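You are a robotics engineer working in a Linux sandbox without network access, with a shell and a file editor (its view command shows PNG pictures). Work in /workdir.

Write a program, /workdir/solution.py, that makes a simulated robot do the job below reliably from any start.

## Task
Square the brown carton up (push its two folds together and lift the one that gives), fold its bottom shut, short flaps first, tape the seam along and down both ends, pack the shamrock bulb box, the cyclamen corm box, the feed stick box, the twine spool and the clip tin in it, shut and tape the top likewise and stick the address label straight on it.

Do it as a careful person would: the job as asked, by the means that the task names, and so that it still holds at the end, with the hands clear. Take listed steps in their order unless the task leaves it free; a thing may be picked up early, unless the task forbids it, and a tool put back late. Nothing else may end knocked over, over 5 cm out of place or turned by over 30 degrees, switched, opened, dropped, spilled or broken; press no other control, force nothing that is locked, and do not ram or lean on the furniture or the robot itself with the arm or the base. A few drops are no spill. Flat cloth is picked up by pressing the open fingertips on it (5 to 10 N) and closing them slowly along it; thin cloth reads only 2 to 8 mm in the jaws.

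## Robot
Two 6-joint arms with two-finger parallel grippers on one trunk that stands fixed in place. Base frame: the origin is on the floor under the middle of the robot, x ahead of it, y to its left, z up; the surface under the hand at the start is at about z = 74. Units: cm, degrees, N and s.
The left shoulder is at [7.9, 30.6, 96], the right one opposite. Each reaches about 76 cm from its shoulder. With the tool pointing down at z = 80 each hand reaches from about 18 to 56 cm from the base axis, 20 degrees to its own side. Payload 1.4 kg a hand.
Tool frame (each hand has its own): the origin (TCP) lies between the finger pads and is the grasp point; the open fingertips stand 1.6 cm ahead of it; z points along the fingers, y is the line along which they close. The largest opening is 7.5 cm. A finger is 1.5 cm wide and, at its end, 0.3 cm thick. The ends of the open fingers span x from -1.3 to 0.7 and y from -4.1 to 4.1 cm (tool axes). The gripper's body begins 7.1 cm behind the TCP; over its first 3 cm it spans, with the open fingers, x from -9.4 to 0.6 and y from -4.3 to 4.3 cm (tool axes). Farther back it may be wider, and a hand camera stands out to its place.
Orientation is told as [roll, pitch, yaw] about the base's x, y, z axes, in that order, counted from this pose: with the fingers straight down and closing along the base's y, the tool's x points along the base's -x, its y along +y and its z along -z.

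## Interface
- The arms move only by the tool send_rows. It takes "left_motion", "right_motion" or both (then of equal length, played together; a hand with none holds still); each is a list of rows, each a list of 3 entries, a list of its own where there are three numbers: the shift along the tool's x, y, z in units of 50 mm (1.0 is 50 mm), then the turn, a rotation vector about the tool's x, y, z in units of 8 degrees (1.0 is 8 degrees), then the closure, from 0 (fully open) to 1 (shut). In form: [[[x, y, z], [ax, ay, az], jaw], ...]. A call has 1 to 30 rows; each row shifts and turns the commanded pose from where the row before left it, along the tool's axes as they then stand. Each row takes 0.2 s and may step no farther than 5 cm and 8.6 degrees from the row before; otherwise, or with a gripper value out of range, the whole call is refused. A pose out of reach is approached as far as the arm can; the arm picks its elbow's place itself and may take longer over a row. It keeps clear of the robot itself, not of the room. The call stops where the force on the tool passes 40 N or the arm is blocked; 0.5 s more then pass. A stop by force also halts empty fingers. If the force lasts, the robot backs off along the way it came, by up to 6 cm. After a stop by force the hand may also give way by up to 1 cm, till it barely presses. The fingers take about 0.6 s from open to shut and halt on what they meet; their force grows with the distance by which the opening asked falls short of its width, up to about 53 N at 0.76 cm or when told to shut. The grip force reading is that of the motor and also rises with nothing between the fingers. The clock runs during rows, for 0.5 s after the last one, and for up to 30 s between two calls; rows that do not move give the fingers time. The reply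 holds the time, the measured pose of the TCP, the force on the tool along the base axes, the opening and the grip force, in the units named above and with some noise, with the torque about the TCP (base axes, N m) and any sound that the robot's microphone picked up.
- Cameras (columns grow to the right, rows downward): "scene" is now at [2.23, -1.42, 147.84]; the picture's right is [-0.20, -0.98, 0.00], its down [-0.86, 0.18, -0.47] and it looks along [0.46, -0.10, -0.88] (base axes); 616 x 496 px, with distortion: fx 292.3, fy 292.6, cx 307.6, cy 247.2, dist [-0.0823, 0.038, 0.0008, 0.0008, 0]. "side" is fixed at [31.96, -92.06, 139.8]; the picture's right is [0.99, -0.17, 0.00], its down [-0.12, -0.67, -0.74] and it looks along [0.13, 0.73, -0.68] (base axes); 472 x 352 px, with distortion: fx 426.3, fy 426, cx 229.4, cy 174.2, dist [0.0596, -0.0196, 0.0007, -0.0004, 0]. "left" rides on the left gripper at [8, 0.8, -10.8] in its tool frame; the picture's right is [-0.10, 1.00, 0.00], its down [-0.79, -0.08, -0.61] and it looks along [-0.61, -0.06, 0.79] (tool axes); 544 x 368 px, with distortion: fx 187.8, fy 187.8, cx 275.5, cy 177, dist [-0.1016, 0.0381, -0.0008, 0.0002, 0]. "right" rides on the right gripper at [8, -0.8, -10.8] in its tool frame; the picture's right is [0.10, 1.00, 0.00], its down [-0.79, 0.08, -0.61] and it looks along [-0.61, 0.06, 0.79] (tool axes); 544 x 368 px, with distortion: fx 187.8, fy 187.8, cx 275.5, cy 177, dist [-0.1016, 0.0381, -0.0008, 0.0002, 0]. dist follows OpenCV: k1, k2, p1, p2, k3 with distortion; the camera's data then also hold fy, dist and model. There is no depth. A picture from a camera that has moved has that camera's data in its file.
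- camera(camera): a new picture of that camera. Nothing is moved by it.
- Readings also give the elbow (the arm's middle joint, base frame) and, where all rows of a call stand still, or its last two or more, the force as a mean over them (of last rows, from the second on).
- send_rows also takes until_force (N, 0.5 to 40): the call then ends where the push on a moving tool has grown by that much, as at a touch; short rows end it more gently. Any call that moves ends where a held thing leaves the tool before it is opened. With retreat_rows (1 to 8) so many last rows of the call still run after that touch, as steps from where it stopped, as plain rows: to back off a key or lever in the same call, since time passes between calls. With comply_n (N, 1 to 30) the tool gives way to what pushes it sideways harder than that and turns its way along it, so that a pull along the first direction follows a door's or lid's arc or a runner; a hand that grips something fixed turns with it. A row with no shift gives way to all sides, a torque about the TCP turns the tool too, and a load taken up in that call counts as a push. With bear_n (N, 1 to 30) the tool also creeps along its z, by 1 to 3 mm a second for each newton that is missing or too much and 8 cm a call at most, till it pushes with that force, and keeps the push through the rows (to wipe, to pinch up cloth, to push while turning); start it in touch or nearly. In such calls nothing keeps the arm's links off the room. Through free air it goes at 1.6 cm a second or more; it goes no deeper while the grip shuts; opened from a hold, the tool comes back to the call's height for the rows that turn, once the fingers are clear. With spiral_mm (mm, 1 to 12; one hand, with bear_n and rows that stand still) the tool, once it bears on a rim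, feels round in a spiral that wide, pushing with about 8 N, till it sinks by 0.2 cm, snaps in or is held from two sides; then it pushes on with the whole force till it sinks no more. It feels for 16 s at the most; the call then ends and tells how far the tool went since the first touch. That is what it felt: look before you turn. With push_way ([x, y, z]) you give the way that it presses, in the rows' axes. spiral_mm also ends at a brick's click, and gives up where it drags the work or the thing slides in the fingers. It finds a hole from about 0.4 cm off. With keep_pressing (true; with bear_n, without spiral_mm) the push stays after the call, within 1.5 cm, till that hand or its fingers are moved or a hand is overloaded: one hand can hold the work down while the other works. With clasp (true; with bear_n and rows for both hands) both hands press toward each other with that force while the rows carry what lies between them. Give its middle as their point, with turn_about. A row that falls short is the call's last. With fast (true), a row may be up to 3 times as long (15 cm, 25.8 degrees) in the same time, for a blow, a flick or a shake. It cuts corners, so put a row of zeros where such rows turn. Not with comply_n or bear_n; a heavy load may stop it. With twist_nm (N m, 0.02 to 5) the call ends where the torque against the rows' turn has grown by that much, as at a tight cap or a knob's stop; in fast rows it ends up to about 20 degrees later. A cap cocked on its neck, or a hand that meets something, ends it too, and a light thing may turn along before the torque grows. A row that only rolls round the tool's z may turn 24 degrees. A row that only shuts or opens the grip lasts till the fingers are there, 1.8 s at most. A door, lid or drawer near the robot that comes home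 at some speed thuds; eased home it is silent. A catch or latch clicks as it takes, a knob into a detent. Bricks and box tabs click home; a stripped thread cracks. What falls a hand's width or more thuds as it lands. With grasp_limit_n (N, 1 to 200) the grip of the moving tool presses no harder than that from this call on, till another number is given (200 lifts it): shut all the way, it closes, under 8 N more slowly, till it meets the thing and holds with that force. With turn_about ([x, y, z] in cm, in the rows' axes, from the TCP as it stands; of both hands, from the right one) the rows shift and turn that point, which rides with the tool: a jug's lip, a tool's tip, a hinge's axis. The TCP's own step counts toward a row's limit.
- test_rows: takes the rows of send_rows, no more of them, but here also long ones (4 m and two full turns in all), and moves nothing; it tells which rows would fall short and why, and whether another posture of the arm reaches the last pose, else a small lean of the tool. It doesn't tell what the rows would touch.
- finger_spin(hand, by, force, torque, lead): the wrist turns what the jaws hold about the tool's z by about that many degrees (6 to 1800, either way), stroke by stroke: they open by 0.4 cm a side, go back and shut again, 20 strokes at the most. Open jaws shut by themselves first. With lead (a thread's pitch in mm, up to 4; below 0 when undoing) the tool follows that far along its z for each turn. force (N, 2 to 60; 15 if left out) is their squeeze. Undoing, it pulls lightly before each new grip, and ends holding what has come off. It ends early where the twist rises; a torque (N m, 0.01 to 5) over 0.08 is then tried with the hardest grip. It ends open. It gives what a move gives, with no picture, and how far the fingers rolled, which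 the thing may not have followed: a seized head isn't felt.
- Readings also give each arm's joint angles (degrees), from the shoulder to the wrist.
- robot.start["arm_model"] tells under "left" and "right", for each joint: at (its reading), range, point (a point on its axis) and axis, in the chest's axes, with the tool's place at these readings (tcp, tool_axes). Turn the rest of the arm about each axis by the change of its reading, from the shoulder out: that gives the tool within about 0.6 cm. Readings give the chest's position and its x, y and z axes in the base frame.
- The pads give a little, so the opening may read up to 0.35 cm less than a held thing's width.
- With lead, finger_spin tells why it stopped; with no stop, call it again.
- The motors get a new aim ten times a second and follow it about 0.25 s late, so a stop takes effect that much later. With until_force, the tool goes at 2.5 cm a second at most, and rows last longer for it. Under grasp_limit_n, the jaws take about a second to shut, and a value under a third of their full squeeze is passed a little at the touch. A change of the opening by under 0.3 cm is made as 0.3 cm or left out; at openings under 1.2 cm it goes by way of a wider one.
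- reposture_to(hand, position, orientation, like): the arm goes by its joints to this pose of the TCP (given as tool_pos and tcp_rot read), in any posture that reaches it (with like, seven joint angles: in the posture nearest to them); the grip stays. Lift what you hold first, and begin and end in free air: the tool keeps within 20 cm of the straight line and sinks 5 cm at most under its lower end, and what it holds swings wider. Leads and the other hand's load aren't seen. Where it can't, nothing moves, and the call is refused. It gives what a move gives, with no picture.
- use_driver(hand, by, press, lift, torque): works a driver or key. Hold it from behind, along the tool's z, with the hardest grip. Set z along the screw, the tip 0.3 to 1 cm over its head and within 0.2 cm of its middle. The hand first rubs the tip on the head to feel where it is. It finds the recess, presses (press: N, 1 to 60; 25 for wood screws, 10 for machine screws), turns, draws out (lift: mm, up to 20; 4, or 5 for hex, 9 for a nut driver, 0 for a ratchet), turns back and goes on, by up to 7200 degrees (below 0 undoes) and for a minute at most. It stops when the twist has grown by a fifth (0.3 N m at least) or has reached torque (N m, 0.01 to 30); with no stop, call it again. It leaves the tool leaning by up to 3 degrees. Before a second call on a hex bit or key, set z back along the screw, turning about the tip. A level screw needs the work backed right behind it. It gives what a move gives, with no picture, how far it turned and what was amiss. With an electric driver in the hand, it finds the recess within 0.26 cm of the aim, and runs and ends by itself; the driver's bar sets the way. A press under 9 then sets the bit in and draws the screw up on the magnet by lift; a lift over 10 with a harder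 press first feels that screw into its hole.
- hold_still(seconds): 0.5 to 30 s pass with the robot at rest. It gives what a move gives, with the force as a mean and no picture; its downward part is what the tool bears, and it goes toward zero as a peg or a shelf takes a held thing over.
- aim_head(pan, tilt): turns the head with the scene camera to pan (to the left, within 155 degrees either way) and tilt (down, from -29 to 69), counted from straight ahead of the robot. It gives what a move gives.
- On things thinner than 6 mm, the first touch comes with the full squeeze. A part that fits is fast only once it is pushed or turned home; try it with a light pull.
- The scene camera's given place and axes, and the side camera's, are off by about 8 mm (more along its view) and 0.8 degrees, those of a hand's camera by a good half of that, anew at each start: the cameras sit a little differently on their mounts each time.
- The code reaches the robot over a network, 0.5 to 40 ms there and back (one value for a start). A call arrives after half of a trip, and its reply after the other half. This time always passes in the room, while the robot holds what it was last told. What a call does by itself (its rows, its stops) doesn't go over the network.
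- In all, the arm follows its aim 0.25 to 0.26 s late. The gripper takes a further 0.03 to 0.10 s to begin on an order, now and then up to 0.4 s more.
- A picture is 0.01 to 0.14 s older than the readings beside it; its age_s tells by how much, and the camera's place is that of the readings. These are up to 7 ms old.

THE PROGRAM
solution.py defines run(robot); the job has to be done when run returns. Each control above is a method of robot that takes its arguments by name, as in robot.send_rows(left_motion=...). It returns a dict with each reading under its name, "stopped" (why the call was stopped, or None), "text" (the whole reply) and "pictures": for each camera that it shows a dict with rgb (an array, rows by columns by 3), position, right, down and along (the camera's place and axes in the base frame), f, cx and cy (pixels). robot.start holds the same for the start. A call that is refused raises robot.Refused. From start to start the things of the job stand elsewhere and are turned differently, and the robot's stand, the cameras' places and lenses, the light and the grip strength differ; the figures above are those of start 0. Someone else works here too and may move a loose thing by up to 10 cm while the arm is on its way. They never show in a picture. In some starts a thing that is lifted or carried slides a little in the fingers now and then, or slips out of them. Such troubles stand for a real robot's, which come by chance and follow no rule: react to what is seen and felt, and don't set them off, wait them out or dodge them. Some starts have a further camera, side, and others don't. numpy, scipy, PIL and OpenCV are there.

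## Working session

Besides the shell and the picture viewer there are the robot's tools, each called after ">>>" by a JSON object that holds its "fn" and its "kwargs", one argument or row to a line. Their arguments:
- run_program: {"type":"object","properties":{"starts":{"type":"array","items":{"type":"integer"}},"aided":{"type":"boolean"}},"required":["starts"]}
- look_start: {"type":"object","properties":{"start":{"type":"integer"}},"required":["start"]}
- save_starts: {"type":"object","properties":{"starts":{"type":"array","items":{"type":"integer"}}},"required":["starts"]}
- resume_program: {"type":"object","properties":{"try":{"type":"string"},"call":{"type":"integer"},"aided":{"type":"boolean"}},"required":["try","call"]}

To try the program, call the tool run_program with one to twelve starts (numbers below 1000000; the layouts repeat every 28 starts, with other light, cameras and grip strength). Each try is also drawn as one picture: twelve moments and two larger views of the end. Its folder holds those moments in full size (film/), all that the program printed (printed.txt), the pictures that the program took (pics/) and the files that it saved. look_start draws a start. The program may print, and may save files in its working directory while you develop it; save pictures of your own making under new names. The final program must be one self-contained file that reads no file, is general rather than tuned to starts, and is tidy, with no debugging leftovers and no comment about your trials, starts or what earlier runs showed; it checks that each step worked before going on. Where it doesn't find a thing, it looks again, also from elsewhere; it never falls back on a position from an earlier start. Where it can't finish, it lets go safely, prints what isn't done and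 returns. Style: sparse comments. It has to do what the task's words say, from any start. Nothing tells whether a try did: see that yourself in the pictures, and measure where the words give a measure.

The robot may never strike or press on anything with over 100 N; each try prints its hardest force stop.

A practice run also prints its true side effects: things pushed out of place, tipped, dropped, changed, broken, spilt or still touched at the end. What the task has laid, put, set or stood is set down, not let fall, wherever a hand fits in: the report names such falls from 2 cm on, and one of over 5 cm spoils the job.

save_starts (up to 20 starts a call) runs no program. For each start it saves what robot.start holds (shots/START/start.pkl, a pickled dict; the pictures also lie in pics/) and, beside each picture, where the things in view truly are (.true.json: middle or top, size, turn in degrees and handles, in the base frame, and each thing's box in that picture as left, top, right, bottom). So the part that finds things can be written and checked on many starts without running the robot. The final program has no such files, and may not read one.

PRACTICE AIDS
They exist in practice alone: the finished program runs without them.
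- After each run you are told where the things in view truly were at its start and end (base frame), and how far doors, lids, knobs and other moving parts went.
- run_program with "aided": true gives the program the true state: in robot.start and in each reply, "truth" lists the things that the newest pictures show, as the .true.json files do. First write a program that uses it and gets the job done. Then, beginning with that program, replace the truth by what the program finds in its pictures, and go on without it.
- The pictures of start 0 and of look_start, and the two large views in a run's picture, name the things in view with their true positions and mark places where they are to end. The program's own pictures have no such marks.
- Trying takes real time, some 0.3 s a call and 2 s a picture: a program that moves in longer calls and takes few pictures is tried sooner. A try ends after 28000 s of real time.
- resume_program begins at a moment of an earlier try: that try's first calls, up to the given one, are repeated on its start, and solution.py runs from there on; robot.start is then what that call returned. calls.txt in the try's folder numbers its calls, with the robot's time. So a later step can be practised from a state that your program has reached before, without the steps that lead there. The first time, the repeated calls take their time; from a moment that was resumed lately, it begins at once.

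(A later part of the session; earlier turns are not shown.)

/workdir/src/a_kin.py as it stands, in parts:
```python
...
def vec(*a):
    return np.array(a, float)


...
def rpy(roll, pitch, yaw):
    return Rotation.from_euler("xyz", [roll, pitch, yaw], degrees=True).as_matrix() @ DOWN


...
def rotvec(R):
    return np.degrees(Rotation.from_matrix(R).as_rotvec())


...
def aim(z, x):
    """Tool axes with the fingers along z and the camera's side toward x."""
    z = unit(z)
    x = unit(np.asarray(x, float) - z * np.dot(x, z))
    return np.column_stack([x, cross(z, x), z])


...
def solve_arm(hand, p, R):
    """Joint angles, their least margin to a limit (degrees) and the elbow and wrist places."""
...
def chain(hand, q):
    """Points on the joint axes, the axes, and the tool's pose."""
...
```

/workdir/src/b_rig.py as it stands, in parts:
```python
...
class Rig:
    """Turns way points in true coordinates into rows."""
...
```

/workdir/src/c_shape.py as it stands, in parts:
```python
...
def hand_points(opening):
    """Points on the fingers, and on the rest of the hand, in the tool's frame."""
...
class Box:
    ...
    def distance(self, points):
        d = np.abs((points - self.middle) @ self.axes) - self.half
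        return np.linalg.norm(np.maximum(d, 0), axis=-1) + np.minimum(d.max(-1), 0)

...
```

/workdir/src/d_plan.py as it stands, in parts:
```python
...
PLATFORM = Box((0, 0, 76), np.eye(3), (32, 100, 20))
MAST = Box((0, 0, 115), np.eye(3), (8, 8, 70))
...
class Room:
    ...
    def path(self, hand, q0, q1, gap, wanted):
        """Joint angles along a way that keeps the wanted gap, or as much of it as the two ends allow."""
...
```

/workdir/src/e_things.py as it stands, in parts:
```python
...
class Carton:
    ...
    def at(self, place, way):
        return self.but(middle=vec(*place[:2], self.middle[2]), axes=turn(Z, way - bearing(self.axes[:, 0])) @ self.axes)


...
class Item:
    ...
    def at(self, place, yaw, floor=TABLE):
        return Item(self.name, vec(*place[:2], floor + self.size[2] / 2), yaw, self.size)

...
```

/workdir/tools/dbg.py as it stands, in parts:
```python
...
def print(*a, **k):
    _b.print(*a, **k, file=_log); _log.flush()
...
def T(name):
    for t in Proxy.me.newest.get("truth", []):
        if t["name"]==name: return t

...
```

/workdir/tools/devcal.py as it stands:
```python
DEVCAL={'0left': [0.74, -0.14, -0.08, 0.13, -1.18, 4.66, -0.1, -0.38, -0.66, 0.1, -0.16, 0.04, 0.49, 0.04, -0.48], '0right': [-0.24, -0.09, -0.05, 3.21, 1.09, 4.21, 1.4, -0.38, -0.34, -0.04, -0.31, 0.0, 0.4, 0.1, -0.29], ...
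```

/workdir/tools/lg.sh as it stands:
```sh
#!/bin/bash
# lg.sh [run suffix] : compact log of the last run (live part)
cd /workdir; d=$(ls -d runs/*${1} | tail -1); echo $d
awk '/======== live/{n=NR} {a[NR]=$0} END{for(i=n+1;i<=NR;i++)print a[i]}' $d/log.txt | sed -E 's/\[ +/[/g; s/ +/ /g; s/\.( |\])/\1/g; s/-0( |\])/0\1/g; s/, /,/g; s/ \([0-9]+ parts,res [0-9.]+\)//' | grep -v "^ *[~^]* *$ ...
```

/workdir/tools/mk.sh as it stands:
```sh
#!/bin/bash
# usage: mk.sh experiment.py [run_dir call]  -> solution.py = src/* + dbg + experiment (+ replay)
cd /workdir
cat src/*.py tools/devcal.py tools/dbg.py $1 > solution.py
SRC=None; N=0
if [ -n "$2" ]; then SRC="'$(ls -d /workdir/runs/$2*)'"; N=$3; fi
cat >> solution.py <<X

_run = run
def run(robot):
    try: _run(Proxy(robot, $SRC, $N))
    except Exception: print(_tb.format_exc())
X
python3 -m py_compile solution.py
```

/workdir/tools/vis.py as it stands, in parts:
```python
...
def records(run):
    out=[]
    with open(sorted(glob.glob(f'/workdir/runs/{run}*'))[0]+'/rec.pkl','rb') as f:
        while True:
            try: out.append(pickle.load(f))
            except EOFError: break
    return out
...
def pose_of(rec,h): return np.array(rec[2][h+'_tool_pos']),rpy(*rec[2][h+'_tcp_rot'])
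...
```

View /workdir/runs/099_start2/film.png

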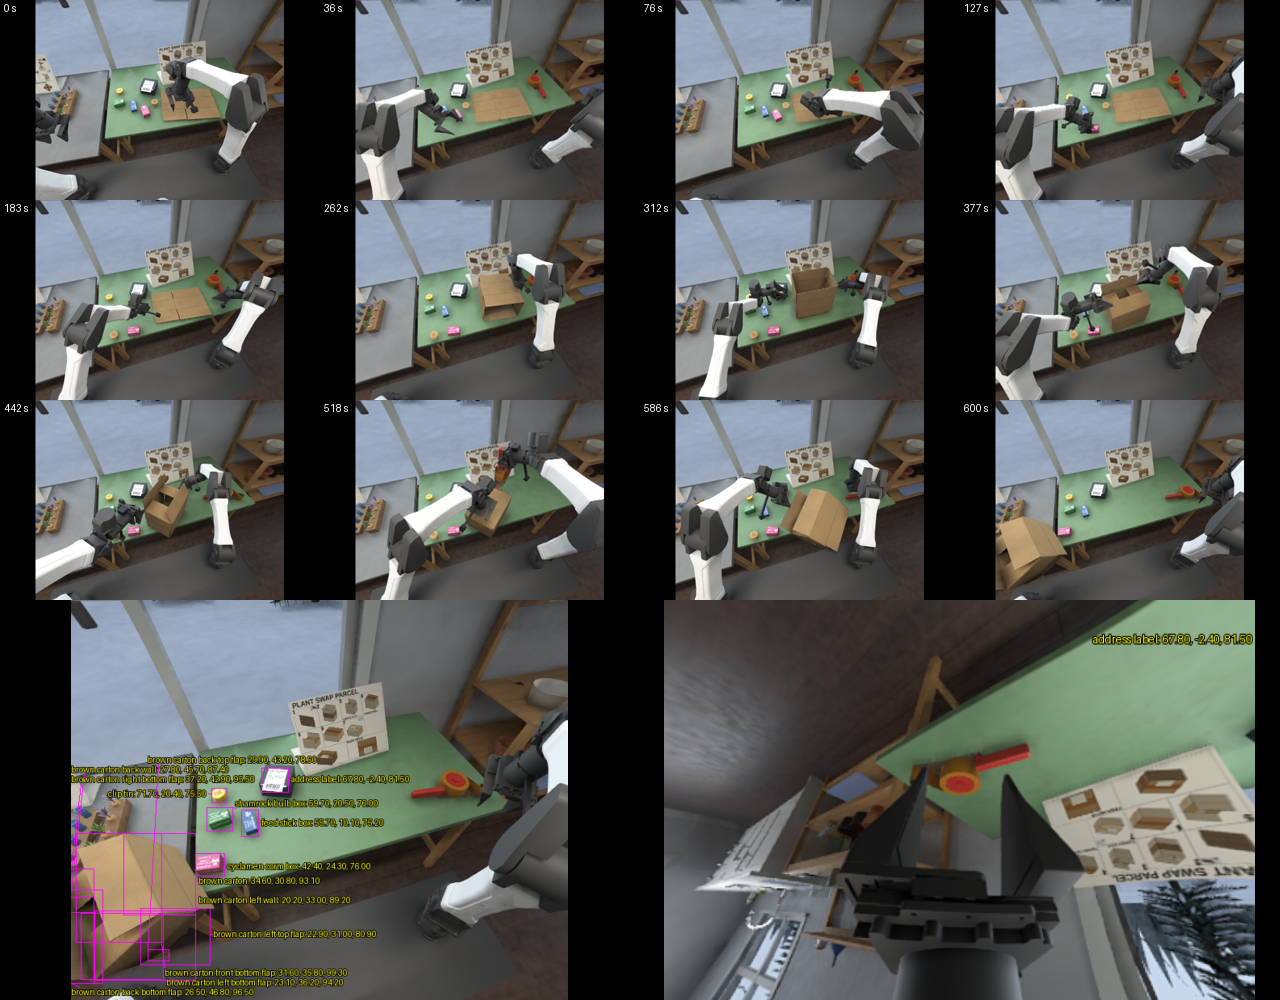

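```bash
cd /workdir && for r in 098_start4 099_start0 099_start1 099_start7; do echo $r; W=170 tools/lg.sh $r | grep -v " go<\|play<" | awk '/SEE hold_shut/{n++} n%2==1 || /SEE hold_shut/ || p{print} {p=/SEE hold_shut/}' | grep -v ">>" | cut -c1-140; done; W=200 tools/lg.sh 099_start7 | grep " tape<\|hold_aside\|heard" | head -16
```

```text
098_start4
#182 SEE hold_shut<tape_seam carton [43.1 -17.7 87.7] way -47.3 shear 90 fits 0.67/0.00
 carton [43.2 -17.1 87.6] moved[0 0.5 -0.1] turned[0 0 0] shear 90 flaps [[31,90,90,90],[0,0,0,1]]
#188 456s hold_shut<tape_seam | l p[37.6 -9.2 94.4] e[0.9 1.2 0.2] a3 F[-1 1 14] o7.48
#189 459s hold_shut<tape_seam | r p[49.1 -21.9 100.3] e[-1.2 -0.1 -1.2] a5 F[2 0 0] o0.0
#190 461s hold_shut<tape_seam | l p[37.2 -9.8 94.4] e[0.3 0.8 0 ] a2 F[-1 3 18] o7.48
#191 SEE hold_shut<tape_seam carton [42.9 -17.7 87.7] way -47.5 shear 90 fits 0.62/0.00
 carton [43 -17.3 87.6] moved[0.1 0.4 -0.1] turned[0 0 0] shear 90 flaps [[90,90,87,90],[0,0,-1,1]]
#433 SEE hold_shut<tape_seam carton [42.1 -18.4 79.3] way -49.6 shear 90 fits 0.67/0.00
 carton [42.3 -18 79.2] moved[0.2 0.4 0 ] turned[0 0 0] shear 90 flaps [[90,90,90,90],[90,90,32,90]]
#437 1084s hold_shut<tape_seam | l p[36.7 -9.8 86 ] e[0.7 1 0.2] a3 F[0 1 16] o7.45
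#438 1087s hold_shut<tape_seam | r p[50.7 -22.8 92.7] e[0.4 0 -0.4] a6 F[8 1 2] o0.0
#439 1088s hold_shut<tape_seam | l p[36.5 -10.2 86.1] e[0.3 0.9 0.1] a2 F[0 5 16] o7.45
#440 SEE hold_shut<tape_seam carton [42 -18.3 79.3] way -48.9 shear 90 fits 0.62/0.00
 carton [42.3 -18 79.2] moved[0.3 0.3 -0.1] turned[0 0 -1] shear 90 flaps [[90,90,90,90],[85,90,90,90]]
099_start0
#201 SEE hold_shut<tape_seam carton [42.7 -18 87.7] way -47.0 shear 90 fits 0.53/0.00
 carton [42.5 -18.2 87.6] moved[-0.2 -0.2 -0.1] turned[0 0 0] shear 89 flaps [[28,90,90,90],[0,0,0,0]]
#207 494s hold_shut<tape_seam | l p[37.4 -9.3 94.3] e[1.2 1.5 0.1] a3 F[0 0 13] o7.48
#208 497s hold_shut<tape_seam | r p[48.6 -22.8 100.1] e[-1.3 -0.2 -1.3] a5 F[5 0 1] o0.0
#209 499s hold_shut<tape_seam | l p[37.1 -9.8 94.4] e[0.7 1.1 -0.1] a3 F[-1 4 16] o7.48
#210 SEE hold_shut<tape_seam carton [42.2 -17.9 87.7] way -47.2 shear 90 fits 0.55/0.00
 carton [42.2 -18.4 87.6] moved[0 -0.4 -0.1] turned[0 0 0] shear 89 flaps [[90,90,85,90],[0,0,0,0]]
#442 SEE hold_shut<tape_seam carton [41.8 -18.5 79.3] way -54.0 shear 90 fits 0.68/0.00
 carton [42 -18.9 79.2] moved[0.2 -0.4 -0.1] turned[0 0 0] shear 90 flaps [[90,90,90,90],[90,90,31,90]]
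#446 1105s hold_shut<tape_seam | l p[37.2 -9.2 85.8] e[1 1.4 0 ] a4 F[-3 4 15] o7.48
#447 1108s hold_shut<tape_seam | r p[49.5 -22.8 92.3] e[-0.4 -0.2 -0.7] a5 F[-1 -1 -1] o0.0
#448 1109s hold_shut<tape_seam | l p[37 -9.6 85.9] e[0.6 1.1 -0.1] a4 F[-1 6 19] o7.48
#449 SEE hold_shut<tape_seam carton [41.6 -18.5 79.3] way -53.3 shear 90 fits 0.61/0.00
 carton [41.9 -18.9 79.2] moved[0.3 -0.4 -0.1] turned[0 0 -1] shear 90 flaps [[90,90,90,90],[86,90,90,90]]
099_start1
#208 SEE hold_shut<tape_seam carton [43 -18.2 87.7] way -48.1 shear 90 fits 0.62/0.00
 carton [42.3 -18.5 87.6] moved[-0.7 -0.4 -0.1] turned[0 0 -1] shear 90 flaps [[31,90,90,90],[0,0,0,0]]
#212 515s hold_shut<tape_seam | l p[37.6 -9.2 94.3] e[0.8 1.6 0 ] a3 F[-2 4 13] o7.46
#213 518s hold_shut<tape_seam | r p[49.3 -22.4 100.2] e[-1.1 0 -1.2] a6 F[0 -1 0] o0.0
#214 519s hold_shut<tape_seam | l p[37.2 -9.7 94.4] e[0.4 1.2 0 ] a3 F[-2 3 16] o7.48
#215 SEE hold_shut<tape_seam carton [42.7 -18.1 87.7] way -48.9 shear 90 fits 0.54/0.00
 carton [42.1 -18.8 87.6] moved[-0.6 -0.6 -0.1] turned[0 0 0] shear 90 flaps [[90,90,87,90],[0,0,0,0]]
#493 SEE hold_shut<tape_seam carton [41.8 -19 79.3] way -49.7 shear 90 fits 0.70/0.00
 carton [41.3 -19.6 79.2] moved[-0.5 -0.5 -0.1] turned[0 0 0] shear 90 flaps [[90,90,90,90],[90,90,33,90]]
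#498 1280s hold_shut<tape_seam | l p[37 -10 86] e[1.3 1.5 0.2] a4 F[-1 1 15] o7.5
#499 1283s hold_shut<tape_seam | r p[49.6 -23.3 92.4] e[-0.1 -0.2 -0.6] a6 F[-2 1 0] o0.0
#500 1284s hold_shut<tape_seam | l p[36.8 -10.3 86.2] e[0.9 1.3 0.1] a4 F[1 4 17] o7.5
#501 SEE hold_shut<tape_seam carton [41.7 -18.9 79.3] way -49.4 shear 90 fits 0.62/0.00
 carton [41.3 -19.6 79.2] moved[-0.4 -0.6 -0.1] turned[0 0 -1] shear 90 flaps [[90,90,90,90],[83,90,90,90]]
099_start7
#185 SEE hold_shut<tape_seam carton [43.4 -18.3 87.7] way -47.7 shear 90 fits 0.66/0.00
 carton [43.3 -18.2 87.6] moved[-0.1 0.1 -0.1] turned[0 0 0] shear 91 flaps [[31,90,90,90],[0,0,1,1]]
#189 458s hold_shut<tape_seam | l p[38 -9.6 94.6] e[1 1.4 0.4] a3 F[0 0 14] o7.47
#190 461s hold_shut<tape_seam | r p[49.5 -22.6 100 ] e[-1.3 -0.1 -1.4] a5 F[4 0 1] o0.0
#191 462s hold_shut<tape_seam | l p[37.4 -10 94.7] e[0.1 1.1 0.2] a3 F[-1 2 19] o7.47
#192 SEE hold_shut<tape_seam carton [43.2 -18.4 87.7] way -47.6 shear 90 fits 0.58/0.00
 carton [42.9 -18.3 87.8] moved[-0.3 0.1 0.1] turned[0 -1 0] shear 91 flaps [[90,90,86,90],[0,0,-1,1]]
#199 478s tape<tape_seam | r p[57.7 -34.1 107.2] e[-0.1 -0.2 -0.2] a0 F[7 -3 -2] o2.19 | l p[37.3 -10 94.7] e[0.1 1.1 0.2] a3 F[-1 3 18] o7.47
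 >> #200 heard: rip
#200 481s tape<tape_seam | r p[57.2 -33.5 111.4] e[-0.4 0.2 0.5] a1 F[1 -3 -7] o2.19 | l p[37.1 -10 94.7] e[-0.1 1.1 0.2] a3 F[-5 6 18] o7.47
#201 486s tape<tape_seam | r p[54.3 -30.2 115.8] e[0.4 -0.6 1.4] a4 F[2 -2 0] o2.19 | l p[36.7 -9.8 94.6] e[-0.5 1.4 0.1] a4 F[-2 2 19] o7.47
#202 490s tape<tape_seam | r p[49.6 -26.1 113.6] e[2.5 -4 -1.3] a13 F[1 -7 -6] o2.19 | l p[35.8 -9 94.4] e[-1.4 2.2 0 ] a6 F[-3 3 22] o7.47
#205 500s hold_aside<tape | l p[42.2 -5.4 96.6] e[-0.2 1.1 2.7] a7 F[3 7 23] o0.57
 >> #207 heard: snap
#207 512s tape<tape_seam | r p[27.3 -1.6 109.9] e[0.2 -1.4 -1.3] a4 F[0 -2 -1] o2.19
#208 515s tape<tape_seam | r p[23.9 2.9 107.7] e[0.4 -0.8 2 ] a4 F[-2 -1 1] o2.19
#209 520s tape<tape_seam | r p[22.9 3.5 107.1] e[0.3 -1.1 1.4] a5 F[0 -5 -1] o2.19
#210 524s tape<tape_seam | r p[22.2 4.5 107.3] e[0.4 -1 1.5] a4 F[-1 -1 1] o2.19
#211 526s tape<tape_seam | r p[24.3 2 107.3] e[0 -0.8 1.6] a4 F[-6 4 3] o2.19
#212 529s tape<tape_seam | r p[25.6 -0.2 100.9] e[1.3 -3 -0.4] a12 F[-1 0 -2] o2.19 | l p[42.5 -5.4 94.8] e[0 1.1 0.9] a6 F[6 2 18] o0.85
#213 533s tape<tape_seam | r p[30.6 -5.4 105.6] e[1.1 -2.4 -0.9] a9 F[-1 0 -4] o2.19 | l p[42.5 -5.4 94.9] e[0.1 1 0.9] a5 F[3 3 17] o0.87
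#214 539s tape<tape_seam | r p[26.3 0.6 116.9] e[0.2 -0.1 0.1] a1 F[0 -1 -5] o2.19 | l p[42.7 -5.5 94.8] e[0.2 1 0.8] a5 F[1 4 16] o0.87
```

```bash
cd /workdir && cat tools/vis.py | head -60; cat tools/off.py; cat tools/dry2.py
```

```text
import json,sys,glob,pickle
import numpy as np, cv2
from PIL import Image, ImageDraw
for _f in sorted(glob.glob('/workdir/src/*.py')): exec(open(_f).read())
np.set_printoptions(precision=2,suppress=True,linewidth=200)
def load(f):
    d=json.load(open(f[:-4]+'.json')); d['rgb']=np.array(Image.open(f).convert('RGB')); return Camera(d)
def tri(obs):
    A=np.zeros((3,3));b=np.zeros(3)
    for c,px in obs:
        d=unit(c.rays(np.array(px,float))); M=np.eye(3)-np.outer(d,d); A+=M;b+=M@c.pos
    p=np.linalg.solve(A,b)
    return p,[np.round(c.project(p)-px,1) for c,px in obs]
def ortho(c,o,ex,ey,w,h,res=0.1):
    u,v=np.meshgrid(np.arange(0,w,res),np.arange(0,h,res))
    px=c.project(o+u[...,None]*ex+v[...,None]*ey).astype(np.float32)
    return cv2.remap(c.rgb,px[...,0],px[...,1],cv2.INTER_CUBIC)
def records(run):
    out=[]
    with open(sorted(glob.glob(f'/workdir/runs/{run}*'))[0]+'/rec.pkl','rb') as f:
        while True:
            try: out.append(pickle.load(f))
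            except EOFError: break
    return out
def cam_of(rec,name=None):
    P=rec[2]['pictures']; d=dict(P[name] if name else list(P.values())[0]); d['rgb']=cv2.imdecode(d['rgb'],1); return Camera(d)
def thing(rec,name):
    for t in rec[2].get('truth',[]):
        if t['name']==name: return t
def pose_of(rec,h): return np.array(rec[2][h+'_tool_pos']),rpy(*rec[2][h+'_tcp_rot'])
def replay(run):
    """rig + cameras of a recorded run (no calibration applied)"""
    rs=records(run)
    class FR: start=dict(rs[0][2])
    rig=Rig(FR()); cams=[]
    for i,r in enumerate(rs[1:],1):
        if r[0]=='camera':
            name=r[1]['camera']; c=cam_of(r); c.name,c.given,c.truth,c.n=name,(c.pos,c.R),{t['name']:t for t in r[2].get('truth',[])},i
            if name in HANDS: c.reading,c.opening=rig.reading(name),rig.opening(name)
            cams.append(c)
        elif 'left_tool_pos' in r[2]: rig.last=r[2]
    return rig,cams
def draw(cam,solids,im=None,col=(255,255,0),pts=None):
    im=cam.rgb.copy() if im is None else im
    for p in outline(cam,solids,.5)[1]: im[int(p[1]+.5),int(p[0]+.5)]=col
    if pts is not None:
        for p in pts: im[int(p[1]+.5),int(p[0]+.5)]=(255,0,0)
    return im
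def save(ims,cols,scale=1,f='a'):
    ims=[cv2.resize(i,None,fx=scale,fy=scale,interpolation=cv2.INTER_AREA if scale<1 else cv2.INTER_NEAREST) for i in ims]; h=max(i.shape[0] for i in ims); w=max(i.shape[1] for i in ims)
    ims=[np.pad(i,((0,h-i.shape[0]),(0,w-i.shape[1]),(0,0))) for i in ims]; ims+=[0*ims[0]]*(-len(ims)%cols)
    Image.fromarray(np.vstack([np.hstack(ims[i:i+cols]) for i in range(0,len(ims),cols)])).save(f'/workdir/v/{f}.png')
def calibrated(run):
    rig,cams=replay(run); sc=cams[0]; tb=find_table(sc); fl=find_flat(sc)
    use=[sc]+[c for c in cams if c.name=='left'][:6]+[c for c in cams if c.name=='right'][:6]
    tb,fl=calibrate(rig,[sc],tb,fl,(8,4,3))
    if len(use)>1: tb,fl=calibrate(rig,use,tb,fl,(30,20,10,5,3))
    for c in cams: rig.place(c)
    return rig,cams,tb,fl
sys.path.insert(0,'/workdir/tools'); from layouts import layout
"""Offline access to src: from off import *"""
import glob,pickle,sys,numpy as np
exec(''.join(open(f).read() for f in sorted(glob.glob('/workdir/src/*.py'))))
np.set_printoptions(precision=2, suppress=True, linewidth=200)
def report(*a,**k): pass
def heading(a): return vec(cos(a),sin(a),0)
class FakeRobot:
    def __init__(s,n=4): s.start=pickle.load(open(f'/workdir/shots/{n}/start.pkl','rb'))
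"""Kinematic dry run of the whole job with ideal perception: dry2.py layouts [-v] [upto step]"""
import sys,time,traceback
exec(open('/workdir/tools/vis.py').read())
TB=pickle.load(open('/workdir/tools/tables.pkl','rb'))
GUNS={1:(53.9,-45,-4),2:(61,-69,-14),9:(50,-55,7),13:(50,-69,10),20:(47,-73,29),23:(49,-53,29),4:(50,-49,10),5:(50,-49,10),14:(50,-49,10)}
import os
if os.path.exists('/workdir/tools/guns.txt'): GUNS.update({int(l.split()[0]):tuple(map(float,l.split()[1:4])) for l in open('/workdir/tools/guns.txt')})
V='-v' in sys.argv
class Fake:
    def __init__(s,start): s.start=dict(start); s.at={}; s.rows=0; s.calls=0
    def send_rows(s,**k):
        r=dict(J.rig.last); r.update(stopped=None,text=''); s.calls+=1
        for h in HANDS:
            if h+'_motion' in k:
                p,R=s.at.get(h) or J.rig.cmd[h]; p=p.copy()
                for d,w,j in k[h+'_motion']:
                    p=p+R@np.array(d)*5; R=R@from_rotvec(np.array(w)*8)
                s.at[h]=(p,R); r[h+'_tool_pos']=p; r[h+'_tcp_rot']=to_rpy(R); r[h+'_opening']=max(7.5*(1-j),J.width if j==1 else 0); n=len(k[h+'_motion'])
        s.rows+=n; return r
    def hold_still(s,seconds): return J.rig.last
    def aim_head(s,pan,tilt): return J.rig.last
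def where():
    return '/'.join([f.name for f in traceback.extract_stack() if f.filename=='<string>' and f.name not in ('must','follow','travel','stroke','approach','roll','go','<genexpr>','<listcomp>','play')][-2:])
def flag(kind,v):
    k=(STEP,where(),kind); FL[k]=max(FL.get(k,0),v)
class Dry(Job):
    width=0
    def survey(s):
        L=layout(N); tb=TB[N][0].copy(); tb[1]={12:30,27:35}.get(N,tb[1]); s.table=tb=np.round(tb/5)*5; fl=true_flat(N); s.carton=lying_carton(fl,heading(fl[2]),2)
        po=poster_box(TB[N][1] if N in (1,2,9,13,20,23) else vec(tb[0]+43,tb[1]-60,0))
        s.room.boxes={"table":table_box(*tb,8),"poster":Box(po.middle+po.axes[:,0],po.axes,po.half*2+(3,2,2))}
        t=L['address label']; s.feeder=vec(*t['centre'][:2],t['yaw']+90); s.room.boxes.update(feeder_boxes(s.feeder,7.5))
        g=vec(*fl[:2],0)+heading(fl[2])*43+heading(fl[2]+90)*5
        s.gun=vec(*GUNS.get(N,(min(g[0],60),g[1],np.clip(fl[2]+100,-15,29)))); s.room.boxes.update(gun_boxes(s.gun))
        for k in ITEMS: s.note(Item(k,L[k]['centre'],L[k]['yaw'],ITEMS[k][1]))
        s.rest(*HANDS,poses=ASIDE)
    def seek(s,name,*a): s.width=ITEMS[name][1][1] if name in ITEMS else 2.3
    def see_gun(s,*a): return True
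    def see_carton(s,*g,**k): s.carton=g[0] if g else s.carton; return s.carton
    def relay(s,item,*a):
        Job.relay(s,item,*a); NOTE.append(f"{item.name[:2]}>{s.items[item.name].middle[0]:.0f},{s.items[item.name].middle[1]:.0f}")
exec(open('/workdir/tools/dry_more.py').read())
Rig.look=lambda s,n:None
_stroke=Room.stroke
def stroke(s,hand,*a,**k):
    r=_stroke(s,hand,*a,**k)
    if s.cost>CT and 'opening_place' not in where() and 'drag' not in where(): flag('cost'+hand[0],s.cost)
    return r
Room.stroke=stroke; CT=12
_play=Rig.play
def play(s,tracks,options):
    for h,t in tracks.items():
        for p,R,j,push in t[::2]+t[-1:]:
            c=s.arms[h].command(p,R,push); r=reachable(h,*c,push[1]); e=np.linalg.norm(rotvec(c[1].T@r[1]))+5*np.linalg.norm(c[0]+c[1]@push[1]-r[0]-r[1]@push[1])
            if e>4: flag('reach'+h[0],e)
            pts=np.vstack([*hand_points(round(max(7.5*(1-j),0),1)),J.room.held[h]])@R.T+p
            for k,b in J.room.boxes.items():
                d=b.distance(pts).min()
                if d<0.1 and k!='table' and not (k.startswith('gun') and 'gun' in where()) and not (k.startswith('feeder l') and 'label' in where()) and not (k.startswith('item') and (where().endswith('drag') or np.linalg.norm((b.middle-p)[:2])<2.5 or where().endswith(('stow','stow/release')))): flag('hit'+h[0]+' '+k.replace('item ','')[:8],0.3-d)
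    return _play(s,tracks,options)
Rig.play=play
upto=int(sys.argv[2]) if len(sys.argv)>2 and sys.argv[2].isdigit() else 99
for N in eval(sys.argv[1]):
    fake=Fake(pickle.load(open(f'/workdir/shots/{N}/start.pkl','rb'))); J=Dry(fake); FL={}; NOTE=[]; t0=time.time(); err=''
    try:
        for STEP,(name,f) in enumerate(J.steps()[:upto]): f(); NOTE+=['|'] if STEP==1 else []
    except Exception as e: err=f'FAIL {STEP} {e} '+'/'.join(f.name for f in traceback.extract_tb(e.__traceback__)[1:]) if isinstance(e,Failed) else traceback.format_exc()
    print(f"{N}: r{J.roll_spot} s{J.spot} p{J.pack_spot} {' '.join(NOTE)} {time.time()-t0:.0f}s",err)
    if FL: print('    ','; '.join(f"{k[0]}:{k[1]} {k[2]} {v:.{1 if v<5 else 0}f}" for k,v in FL.items()),flush=True)
```

```bash
cd /workdir && cat > tools/meet.py <<'E'
exec(open('/workdir/tools/vis.py').read())
import os
def parts(h,rec):
    p,R=pose_of(rec,h); q=solve_arm(h,p,R)[0]; pts,ax=chain(h,q)[:2]
    seg=lambda a,b:np.linspace(a,b,12)
    f,b=hand_points(round(rec[h+'_opening'] if isinstance(rec,dict) else rec[2][h+'_opening'],1))
    return dict(upper=seg(pts[1],pts[2]),fore=seg(pts[2],pts[3]),wrist=seg(pts[3],pts[4]),hand=seg(pts[4],pts[4]+R[:,2]*10),axis=seg(p-R[:,2]*12,p),fing=f@R.T+p,body=b[:-16]@R.T+p,cam=b[-8:]@R.T+p)
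for run in sys.argv[1:]:
  for d in sorted(glob.glob(f'/workdir/runs/{run}*')):
    rs=records(os.path.basename(d)); ok=[]
    for i,r in enumerate(rs):
        if r[0]!='send_rows': continue
        t=r[2]['text']
        if 'meet the robot' in t:
            h='left' if 'left hand out' in t else 'right'; P=parts(h,r)
            print(os.path.basename(d),i,'BODY',h,' '.join(f'{k}:{PLATFORM.distance(v).min():.1f}' for k,v in P.items()),'| mast',min((MAST.distance(v).min().round(1),k) for k,v in P.items()),'tcp',pose_of(r,h)[0],'wr',P['wrist'][0].round(0),P['wrist'][-1].round(0))
        L,Rr=parts('left',r),parts('right',r)
        D=sorted((round(cdist(a,b).min(),1),ka,kb) for ka,a in L.items() for kb,b in Rr.items())
        if 'other arm' in t: print(os.path.basename(d),i,'ARM',D[:5])
        elif D[0][0]<9: ok.append((D[0],i))
    print('   ok:',sorted(ok)[:5])
E
python3 tools/meet.py 098 099_start0 099_start2 099_start6 099_start1 2>&1 | sed 's/np.float64//g' | cut -c1-220
```

```text
098_start4 184 ARM [((6.1), 'fing', 'fore'), ((6.2), 'fing', 'cam'), ((6.9), 'body', 'fore'), ((7.2), 'fing', 'body'), ((9.0), 'axis', 'cam')]
098_start4 185 ARM [((6.0), 'fing', 'fore'), ((6.2), 'fing', 'cam'), ((6.9), 'body', 'fore'), ((7.3), 'fing', 'body'), ((9.0), 'axis', 'cam')]
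098_start4 186 ARM [((6.0), 'fing', 'fore'), ((6.2), 'fing', 'cam'), ((6.9), 'body', 'fore'), ((7.3), 'fing', 'body'), ((9.0), 'axis', 'cam')]
098_start4 426 BODY left upper:10.0 fore:5.2 wrist:5.2 hand:6.2 axis:11.0 fing:12.0 body:2.5 cam:12.9 | mast ((12.1), 'fore') tcp [37.32 -8.66 86.6 ] wr [18.  2. 91.] [21. -5. 90.]
098_start4 429 BODY left upper:10.0 fore:5.1 wrist:5.1 hand:5.9 axis:10.8 fing:11.7 body:2.2 cam:12.7 | mast ((12.1), 'fore') tcp [37.15 -8.54 86.06] wr [18.  2. 91.] [21. -5. 89.]
098_start4 430 BODY left upper:10.0 fore:5.1 wrist:5.1 hand:5.8 axis:10.8 fing:11.6 body:2.2 cam:12.6 | mast ((12.0), 'fore') tcp [37.1  -8.56 86.07] wr [18.  2. 91.] [21. -5. 89.]
098_start4 435 ARM [((8.4), 'fing', 'body'), ((8.7), 'fing', 'fore'), ((8.8), 'body', 'fore'), ((9.6), 'fing', 'upper'), ((10.2), 'fing', 'fing')]
   ok: [(((0.6), 'body', 'body'), 383), (((1.0), 'fing', 'body'), 131), (((4.6), 'fing', 'body'), 437), (((4.9), 'fing', 'body'), 183), (((4.9), 'fing', 'body'), 434)]
099_start0 203 ARM [((6.0), 'fing', 'fore'), ((7.6), 'body', 'fore'), ((8.9), 'fing', 'body'), ((10.3), 'fing', 'upper'), ((10.6), 'fing', 'fing')]
099_start0 204 ARM [((6.3), 'fing', 'fore'), ((7.7), 'body', 'fore'), ((10.0), 'fing', 'upper'), ((10.1), 'fing', 'body'), ((11.8), 'fing', 'fing')]
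099_start0 205 ARM [((6.3), 'fing', 'fore'), ((7.7), 'body', 'fore'), ((10.0), 'fing', 'upper'), ((10.1), 'fing', 'body'), ((11.8), 'fing', 'fing')]
099_start0 436 BODY left upper:10.0 fore:5.3 wrist:5.3 hand:6.0 axis:10.6 fing:11.6 body:2.3 cam:12.3 | mast ((12.1), 'fore') tcp [36.83 -8.34 86.33] wr [18.  3. 91.] [21. -4. 90.]
099_start0 439 BODY left upper:10.0 fore:4.9 wrist:4.9 hand:5.7 axis:10.4 fing:11.4 body:2.0 cam:12.1 | mast ((12.0), 'fore') tcp [36.79 -8.14 85.8 ] wr [18.  3. 91.] [20. -4. 89.]
   ok: [(((0.3), 'fing', 'body'), 150), (((0.5), 'body', 'body'), 405), (((4.3), 'fing', 'body'), 446), (((4.9), 'body', 'fing'), 232), (((5.5), 'fing', 'body'), 445)]
099_start2 198 ARM [((7.5), 'fing', 'fore'), ((9.3), 'body', 'fore'), ((11.1), 'fing', 'upper'), ((11.7), 'fing', 'body'), ((12.9), 'body', 'upper')]
099_start2 199 ARM [((7.5), 'fing', 'fore'), ((9.2), 'body', 'fore'), ((11.1), 'fing', 'upper'), ((11.7), 'fing', 'body'), ((12.8), 'body', 'upper')]
099_start2 200 ARM [((7.5), 'fing', 'fore'), ((9.2), 'body', 'fore'), ((11.1), 'fing', 'upper'), ((11.7), 'fing', 'body'), ((12.8), 'body', 'upper')]
099_start2 201 ARM [((7.5), 'fing', 'fore'), ((9.2), 'body', 'fore'), ((11.1), 'fing', 'upper'), ((11.7), 'fing', 'body'), ((12.8), 'body', 'upper')]
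099_start2 202 ARM [((7.5), 'fing', 'fore'), ((9.2), 'body', 'fore'), ((11.1), 'fing', 'upper'), ((11.7), 'fing', 'body'), ((12.8), 'body', 'upper')]
   ok: [(((0.5), 'fing', 'body'), 145), (((6.9), 'body', 'body'), 231), (((8.0), 'fing', 'body'), 154)]
099_start6 61 BODY right upper:10.0 fore:18.7 wrist:17.5 hand:17.5 axis:14.6 fing:15.8 body:14.2 cam:5.5 | mast ((26.9), 'upper') tcp [ 36.89 -37.62  77.31] wr [ 28. -37. 100.] [ 32. -38.  94.]
099_start6 62 BODY right upper:10.0 fore:18.7 wrist:17.5 hand:17.5 axis:14.6 fing:15.8 body:14.1 cam:5.5 | mast ((26.9), 'upper') tcp [ 36.89 -37.63  77.31] wr [ 28. -37. 100.] [ 32. -38.  94.]
   ok: []
099_start1 470 BODY left upper:10.0 fore:4.9 wrist:3.0 hand:3.0 axis:3.5 fing:3.5 body:0.6 cam:-0.2 | mast ((9.3), 'body') tcp [27.54 -9.76 80.26] wr [14.  7. 91.] [17.  1. 89.]
099_start1 486 BODY left upper:10.0 fore:5.3 wrist:5.2 hand:5.8 axis:10.8 fing:12.2 body:2.2 cam:12.4 | mast ((11.8), 'fore') tcp [37.34 -9.27 85.6 ] wr [18.  1. 91.] [21. -6. 89.]
099_start1 489 BODY left upper:10.0 fore:4.9 wrist:4.9 hand:5.6 axis:10.7 fing:12.0 body:2.1 cam:12.4 | mast ((11.8), 'fore') tcp [37.31 -9.16 85.06] wr [18.  1. 90.] [21. -6. 89.]
099_start1 490 BODY left upper:10.0 fore:4.9 wrist:4.8 hand:5.4 axis:10.5 fing:11.9 body:1.9 cam:12.1 | mast ((11.7), 'fore') tcp [37.11 -9.04 85.05] wr [18.  1. 91.] [21. -6. 89.]
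099_start1 495 ARM [((5.0), 'fing', 'body'), ((6.9), 'fing', 'fing'), ((7.6), 'body', 'body'), ((10.2), 'body', 'fore'), ((10.3), 'axis', 'body')]
099_start1 496 ARM [((5.0), 'fing', 'body'), ((6.9), 'fing', 'fing'), ((7.6), 'body', 'body'), ((10.2), 'body', 'fore'), ((10.3), 'axis', 'body')]
   ok: [(((0.4), 'body', 'body'), 157), (((0.5), 'body', 'fing'), 443), (((3.4), 'fing', 'body'), 498), (((4.3), 'fing', 'body'), 497), (((4.4), 'body', 'body'), 523)]
```

```bash
cd /workdir && cat > exp/probe.py <<'E'
def rows_to(at,poses):
    rows=[]
    for p,R in poses:
        rows.append([(at[1].T@(p-at[0])/5).tolist(),(rotvec(at[1].T@R)/8).tolist(),1.0]); at=(p,R)
    return rows
def run(robot):
    rig=Rig(robot); out=[]
    for name,R in (('down',rpy(0,0,0)),('lean30',rpy(0,-30,0)),('side',aim(vec(0,1,-.3),-X)),('sidedn',aim(vec(0.5,1,-.3),-Z))):
        for y in (-52,-40,-30,-20,-10,0):
            for z in (77,82):
                poses=[(vec(x,y,z),R) for x in np.arange(45,16,-1.0)]
                r=robot.test_rows(right_motion=rows_to(rig.cmd['right'],poses))
                t=r['text']; m=re.findall(r"row (\d+): ([^;]*); short by ([\d.]+)",t)
                b=[x for x in m if 'body' in x[1]]
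                if not out: print(t[:600]); out.append(1)
                if b:
                    i=int(b[0][0])-1; p=poses[i][0]+X*min(1,float(b[0][2])); f,bd=hand_points(0.0)
                    q=solve_arm('right',p,R)[0]; pts=chain('right',q)[0]
                    P=dict(fing=f@R.T+p,body=bd[:-16]@R.T+p,cam=bd[-8:]@R.T+p,j4=pts[3:4],j5=pts[4:5])
                    print(name,y,z,'x',p[0].round(1),' '.join(f'{k}:{PLATFORM.distance(v).min():.1f}' for k,v in P.items()),'cam',P['cam'].mean(0).round(0))
                else: print(name,y,z,'-',m[:1])
E
tools/mk.sh exp/probe.py
```

```text
(no output)
```

>>> {"fn": "run_program", "kwargs": {
  "starts": [4],
  "aided": true
}}

```text
start 4: the program ran to its end; ended at 1 s after 48 calls; force stops 0; side effects: none; picture: runs/100_start4/film.png
truly, at the start (base frame, cm): brown carton middle [49.5, -6.5, 74.2], turned -90.0 degrees; shamrock bulb box middle [50.2, 33.1, 76.0], turned 86.0 degrees; brown carton inside top [45.0, -6.5, 82.8], turned -90.0 degrees; cyclamen corm box middle [58.4, 27.0, 76.0], turned 121.0 degrees; feed stick box middle [41.2, 25.3, 75.2], turned 130.0 degrees; twine spool middle [69.4, 27.5, 75.9], turned 145.0 degrees; clip tin middle [39.6, 13.8, 75.5], turned -174.0 degrees; address label middle [59.0, 14.0, 81.5], turned -90.0 degrees; brown carton front bottom flap middle [40.1, -6.5, 74.2], turned to 0.0 degrees (shut 90.0, open 0.0); brown carton left bottom flap middle [40.5, -3.0, 74.9], turned to 0.0 degrees (shut 90.0, open 0.0); brown carton back bottom flap middle [40.1, -23.5, 75.2], turned to 0.0 degrees (shut 90.0, open 0.0); brown carton left wall middle [49.5, -3.0, 74.9], turned to 2.0 degrees (shut 90.0, open 0.0); brown carton right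 bottom flap middle [40.5, -27.0, 74.5], turned to -0.0 degrees (shut 90.0, open 0.0); brown carton back wall middle [49.5, -23.5, 75.2], turned to 178.0 degrees (shut 90.0, open 0.0); spider plantlet middle [49.9, 73.3, 79.8], turned 90.0 degrees; brown carton right wall middle [49.5, -27.0, 74.5], turned to 2.0 degrees (shut 90.0, open 0.0)
truly, at the end (base frame, cm): brown carton middle [49.5, -6.5, 74.2], turned -90.0 degrees; shamrock bulb box middle [50.2, 33.1, 76.0], turned 86.0 degrees; brown carton inside top [45.0, -6.5, 82.8], turned -90.0 degrees; cyclamen corm box middle [58.4, 27.0, 76.0], turned 121.0 degrees; feed stick box middle [41.2, 25.3, 75.2], turned 130.0 degrees; twine spool middle [69.4, 27.5, 75.9], turned 145.0 degrees; clip tin middle [39.6, 13.8, 75.5], turned -174.0 degrees; address label middle [59.0, 14.0, 81.5], turned -90.0 degrees; brown carton front bottom flap middle [40.1, -6.5, 74.2], turned to 0.0 degrees (shut 90.0, open 0.0); brown carton left bottom flap middle [40.5, -3.0, 74.9], turned to 0.0 degrees (shut 90.0, open 0.0); brown carton back bottom flap middle [40.1, -23.5, 75.2], turned to 0.0 degrees (shut 90.0, open 0.0); brown carton left wall middle [49.5, -3.0, 74.9], turned to 2.0 degrees (shut 90.0, open 0.0); brown carton right bottom flap middle [40.5, -27.0, 74.5], turned to -0.0 degrees (shut 90.0, open 0.0); brown carton back wall middle [49.5, -23.5, 75.2], turned to 178.0 degrees (shut 90.0, open 0.0); spider plantlet middle [49.9, 73.3, 79.8], turned 90.0 degrees; brown carton right wall middle [49.5, -27.0, 74.5], turned to 2.0 degrees (shut 90.0, open 0.0)
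truly, parts that move: brown carton front bottom flap turns from 90 (shut) to 0 (open) degrees: 0 at the start, 0 to 0 on the way, 0 at the end; brown carton left bottom flap turns from 90 (shut) to 0 (open) degrees: 0 at the start, 0 to 0 on the way, 0 at the end; brown carton back bottom flap turns from 90 (shut) to 0 (open) degrees: 0 at the start, 0 to 0 on the way, 0 at the end; brown carton left wall turns from 90 (shut) to 0 (open) degrees: 2 at the start, 2 to 2 on the way, 2 at the end; brown carton right bottom flap turns from 90 (shut) to 0 (open) degrees: -0 at the start, -0 to -0 on the way, -0 at the end; brown carton back wall turns from 90 (shut) to 0 (open) degrees: 178 at the start, 178 to 178 on the way, 178 at the end; brown carton right wall turns from 90 (shut) to 0 (open) degrees: 2 at the start, 2 to 2 on the way, 2 at the end
```

```bash
cd /workdir && W=250 tools/lg.sh
```

```text
runs/100_start4
every row is in reach
down -52 77 - []
down -52 82 - []
down -40 77 - []
down -40 82 - []
down -30 77 x 20.6 fing:3.9 body:4.0 cam:1.4 j4:17.5 j5:11.8 cam [12 -30 89]
down -30 82 x 22.9 fing:6.2 body:6.6 cam:6.4 j4:23.0 j5:17.0 cam [14 -30 94]
down -20 77 x 18.5 fing:1.8 body:1.9 cam:1.4 j4:16.6 j5:10.3 cam [10 -20 89]
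down -20 82 - []
down -10 77 - []
down -10 82 - []
down 0 77 - []
down 0 82 - []
lean30 -52 77 - []
lean30 -52 82 - []
lean30 -40 77 x 31.5 fing:11.9 body:9.2 cam:0.4 j4:16.2 j5:13.4 cam [18 -40 83]
lean30 -40 82 x 22.8 fing:3.3 body:3.4 cam:0.6 j4:19.4 j5:12.8 cam [9 -40 88]
lean30 -30 77 x 31.5 fing:11.9 body:9.2 cam:0.4 j4:15.8 j5:13.4 cam [18 -30 83]
lean30 -30 82 x 25.4 fing:5.9 body:5.5 cam:0.6 j4:19.1 j5:13.5 cam [12 -30 88]
lean30 -20 77 x 31.5 fing:11.9 body:9.2 cam:0.4 j4:16.2 j5:13.4 cam [18 -20 83]
lean30 -20 82 x 24.6 fing:5.1 body:4.9 cam:0.6 j4:19.4 j5:13.3 cam [11 -20 88]
lean30 -10 77 x 31.5 fing:11.9 body:9.2 cam:0.4 j4:17.0 j5:13.4 cam [18 -10 83]
lean30 -10 82 x 19.5 fing:0.4 body:0.9 cam:0.6 j4:19.8 j5:12.6 cam [6 -10 88]
lean30 0 77 x 31.5 fing:11.9 body:9.2 cam:0.4 j4:17.6 j5:13.4 cam [18 0 83]
lean30 0 82 x 19.5 fing:0.4 body:0.9 cam:0.6 j4:19.9 j5:12.6 cam [6 0 88]
side -52 77 - [('1','joint 4 at its end (1 is at the shoulder)','14.3')]
side -52 82 - [('1','joint 4 at its end (1 is at the shoulder)','15.2')]
side -40 77 - [('1','joint 4 at its end (1 is at the shoulder)','6.7')]
side -40 82 - [('1','joint 4 at its end (1 is at the shoulder)','7.3')]
side -30 77 - [('1','joint 4 at its end (1 is at the shoulder)','1.5')]
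side -30 82 - [('1','joint 4 at its end (1 is at the shoulder)','2.0')]
side -20 77 x 26.7 fing:10.0 body:10.1 cam:0.2 j4:19.6 j5:15.1 cam [18 -31 80]
side -20 82 x 26.7 fing:10.0 body:10.1 cam:0.2 j4:20.6 j5:15.1 cam [18 -31 85]
side -10 77 x 26.7 fing:10.0 body:10.1 cam:0.2 j4:11.9 j5:15.1 cam [18 -21 80]
side -10 82 x 26.7 fing:10.0 body:10.1 cam:0.2 j4:13.8 j5:15.1 cam [18 -21 85]
side 0 77 x 26.7 fing:10.0 body:10.1 cam:0.2 j4:9.6 j5:15.1 cam [18 -11 80]
side 0 82 x 26.7 fing:10.0 body:10.1 cam:0.2 j4:10.7 j5:15.1 cam [18 -11 85]
sidedn -52 77 - [('1','joint 6 at its end (1 is at the shoulder)','4.9')]
sidedn -52 82 - [('1','joint 6 at its end (1 is at the shoulder)','4.7')]
sidedn -40 77 - [('1','joint 6 at its end (1 is at the shoulder)','0.3')]
sidedn -40 82 - [('1','joint 6 at its end (1 is at the shoulder)','0.3')]
sidedn -30 77 - [('15','joint 6 at its end (1 is at the shoulder)','0.8')]
sidedn -30 82 - [('15','joint 6 at its end (1 is at the shoulder)','0.8')]
sidedn -20 77 x 26.5 fing:5.3 body:0.3 cam:1.9 j4:5.3 j5:3.8 cam [20 -32 72]
sidedn -20 82 - [('20','joint 3 at its end (1 is at the shoulder)','1.2')]
sidedn -10 77 - [('10','joint 4 at its end (1 is at the shoulder)','1.1')]
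sidedn -10 82 - [('15','joint 4 at its end (1 is at the shoulder)','0.8')]
sidedn 0 77 - [('11','joint 4 at its end (1 is at the shoulder)','0.7')]
sidedn 0 82 - [('18','joint 4 at its end (1 is at the shoulder)','1.1')]
```

```bash
cd /workdir && W=200 tools/lg.sh 099_start6 | tail -22 | head -12; W=200 tools/lg.sh 099_start9 | grep -v " go<\|^ carton" | sed -n '18,62p'
```

```text
#56 132s release<relay | l p[28.4 17.2 77 ] e[0.2 0.2 0.2] a0 F[-1 0 1] o5.95
#57 133s relay<shift_one | l p[28.1 17.2 84 ] e[-0.1 0.2 -0.1] a0 F[0 0 -1] o5.95
#58 139s go<rest | l p[26.2 46.1 101.9] e[0.2 0.1 -0.1] a1 F[0 0 0] o5.95
#59 143s go<slide | r p[37.6 -36.6 81.9] e[0 -0.2 0.3] a1 F[-3 1 2] o7.49
#60 SEE slide<open_up carton [38 -35.1 74.5] way -71.0 shear 2 fits 0.59/0.01
 carton [38.2 -35 74.8] moved[0.2 0.1 0.3] turned[0 0 0] shear 2 flaps [[0,0,0,0],[0,0,0,0]]
 >> #61 right hand out of reach,approached as far as the arm can: row 18 (row 18: the arm would meet the robot's body; short by 0.3 cm and 2.0 degrees)
 >> #62 right hand out of reach,approached as far as the arm can: row 1 (row 1: the arm would meet the robot's body; short by 3.1 cm and 6.0 degrees)
#62 148s play<slide | r p[36.5 -36.8 76.7] e[2.4 0 0 ] a14 F[3 -2 12] o7.49
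#62 148s slide<open_up | r p[36.5 -36.8 76.7] e[2.4 0 0 ] a14 F[3 -2 12] o7.49
Traceback (most recent call last):
 File "solution.py",line 2175,in run
#60 SEE slide<open_up carton [39.1 -27.2 74.5] way -73.5 shear 2 fits 0.55/0.00
#61 150s slide<open_up | r p[38.1 -24.9 77.1] e[0.6 0 0.4] a1 F[-1 -1 2] o7.5
#62 150s slide<open_up | r p[37.3 -24.9 82.5] e[-0.2 0 -0.1] a0 F[2 1 -2] o7.5
#63 SEE slide<open_up carton [38.7 -23.4 74.5] way -76.8 shear 2 fits 0.54/0.00
#68 SEE square<open_up carton [38.7 -23.4 74.5] way -76.7 shear 2 fits 0.63/0.00
#69 168s square<open_up | l p[30.5 -1.3 76.7] e[0 0.2 0.3] a0 F[0 0 1] o0.0
#70 170s square<open_up | l p[30.1 -0.7 75.2] e[-0.4 0.8 -0.3] a1 F[-2 1 6] o0.0
#71 172s crack<square | r p[41 -47.3 76.9] e[0 -0.1 0.4] a0 F[1 -1 1] o0.0
#72 174s crack<square | r p[41.1 -47.4 76.1] e[0.1 -0.2 0.6] a1 F[-2 2 7] o0.0
#73 176s crack<square | r p[41 -47.2 76.3] e[0 0.1 -0.4] a0 F[1 0 -1] o0.0
#74 177s crack<square | r p[40.9 -47 76.7] e[0 -0.1 -0.3] a0 F[0 0 -1] o0.0
#75 178s crack<square | r p[40.7 -46.5 76.7] e[-0.1 0 -0.3] a0 F[1 -3 0] o0.0
#76 179s crack<square | r p[40.6 -46.1 76.7] e[-0.2 0 -0.3] a0 F[0 -1 -1] o0.0
#77 182s crack<square | r p[39.2 -42.5 77.2] e[-1.1 1.9 0.2] a6 F[0 -2 0] o0.0
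#78 184s crack<square | r p[41.3 -48.1 77 ] e[0.1 0.1 0 ] a0 F[-3 4 1] o0.0
#79 SEE see_tube<square carton [38.7 -23.4 74.6] way -76.8 shear 3 fits 0.65/0.00 0.64/0.00
#80 186s square<open_up | l p[30.3 -1.1 81.2] e[-0.2 0.4 -0.2] a0 F[1 0 -2] o0.0
#83 SEE square<open_up carton [38.7 -23.4 74.6] way -76.8 shear 3 fits 0.65/0.01
#84 190s square<open_up | l p[30.5 -1.4 76.7] e[0.1 0.1 0.3] a0 F[0 -1 2] o0.0
#85 192s square<open_up | l p[29.9 -0.8 75.2] e[-0.6 0.8 -0.2] a2 F[0 2 6] o0.0
#86 194s crack<square | r p[40.9 -47.4 77 ] e[0 -0.1 0.3] a1 F[-1 -1 1] o0.0
#87 196s crack<square | r p[41 -47.5 76.1] e[0 -0.2 0.4] a1 F[-5 5 6] o0.0
#88 198s crack<square | r p[40.8 -47.3 76.4] e[-0.1 0 -0.1] a0 F[-1 1 -1] o0.0
#89 199s crack<square | r p[40.7 -47 76.4] e[-0.2 -0.1 -0.2] a0 F[3 -5 -3] o0.0
#90 200s crack<square | r p[40.6 -46.5 76.4] e[-0.2 0 -0.3] a1 F[1 -2 -1] o0.0
#91 201s crack<square | r p[40.4 -46.2 76.5] e[-0.3 -0.1 -0.2] a1 F[1 -1 -1] o0.0
#92 204s crack<square | r p[39.2 -42.4 76.9] e[-1.1 2 0.2] a6 F[1 -1 -1] o0.0
#93 206s crack<square | r p[41.2 -48.1 77 ] e[0 0.2 0.3] a0 F[2 0 0] o0.0
#94 SEE see_tube<square carton [38.6 -23 74.6] way -77.0 shear 3 fits 0.65/0.00 0.64/0.00
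#95 208s square<open_up | l p[30.3 -1.2 81.2] e[-0.2 0.3 -0.2] a1 F[1 -1 -2] o0.0
#98 SEE square<open_up carton [38.6 -23 74.6] way -77.0 shear 3 fits 0.66/0.00
#99 212s square<open_up | l p[30.5 -1 76.8] e[0 0.1 0.4] a0 F[0 1 1] o0.0
#100 215s square<open_up | l p[30 -0.3 75.2] e[-0.5 0.8 -0.2] a2 F[0 1 4] o0.0
#101 216s crack<square | r p[40.7 -47.2 76.9] e[-0.1 -0.2 0.2] a0 F[-3 2 2] o0.0
#102 218s crack<square | r p[40.7 -47.2 76.1] e[-0.1 -0.3 0.4] a1 F[-1 0 6] o0.0
#103 220s crack<square | r p[40.7 -47 76.6] e[-0.2 -0.1 -0.1] a0 F[0 1 0] o0.0
#104 221s crack<square | r p[40.5 -46.6 76.4] e[-0.2 -0.1 -0.3] a1 F[1 -1 0] o0.0
#105 222s crack<square | r p[40.4 -46.2 76.5] e[-0.2 0 -0.3] a1 F[1 -2 1] o0.0
#106 223s crack<square | r p[40.3 -45.8 76.6] e[-0.3 -0.1 -0.3] a1 F[0 0 0] o0.0
#107 226s crack<square | r p[39 -42.2 77.2] e[-1.2 1.8 0.2] a6 F[-1 2 0] o0.0
#108 228s crack<square | r p[41.1 -47.9 77.1] e[0 0 0.1] a1 F[1 -1 -1] o0.0
#109 SEE see_tube<square carton [38.7 -22.9 74.5] way -77.1 shear 2 fits 0.66/0.00 0.67/0.00
#110 230s square<open_up | l p[30.4 -0.8 81.2] e[-0.1 0.3 -0.2] a0 F[1 0 -1] o0.0
#113 SEE square<open_up carton [38.7 -22.9 74.5] way -77.1 shear 2 fits 0.64/0.00
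#114 234s square<open_up | l p[30.7 -1 76.8] e[0 0 0.4] a0 F[2 -2 -1] o0.0
```

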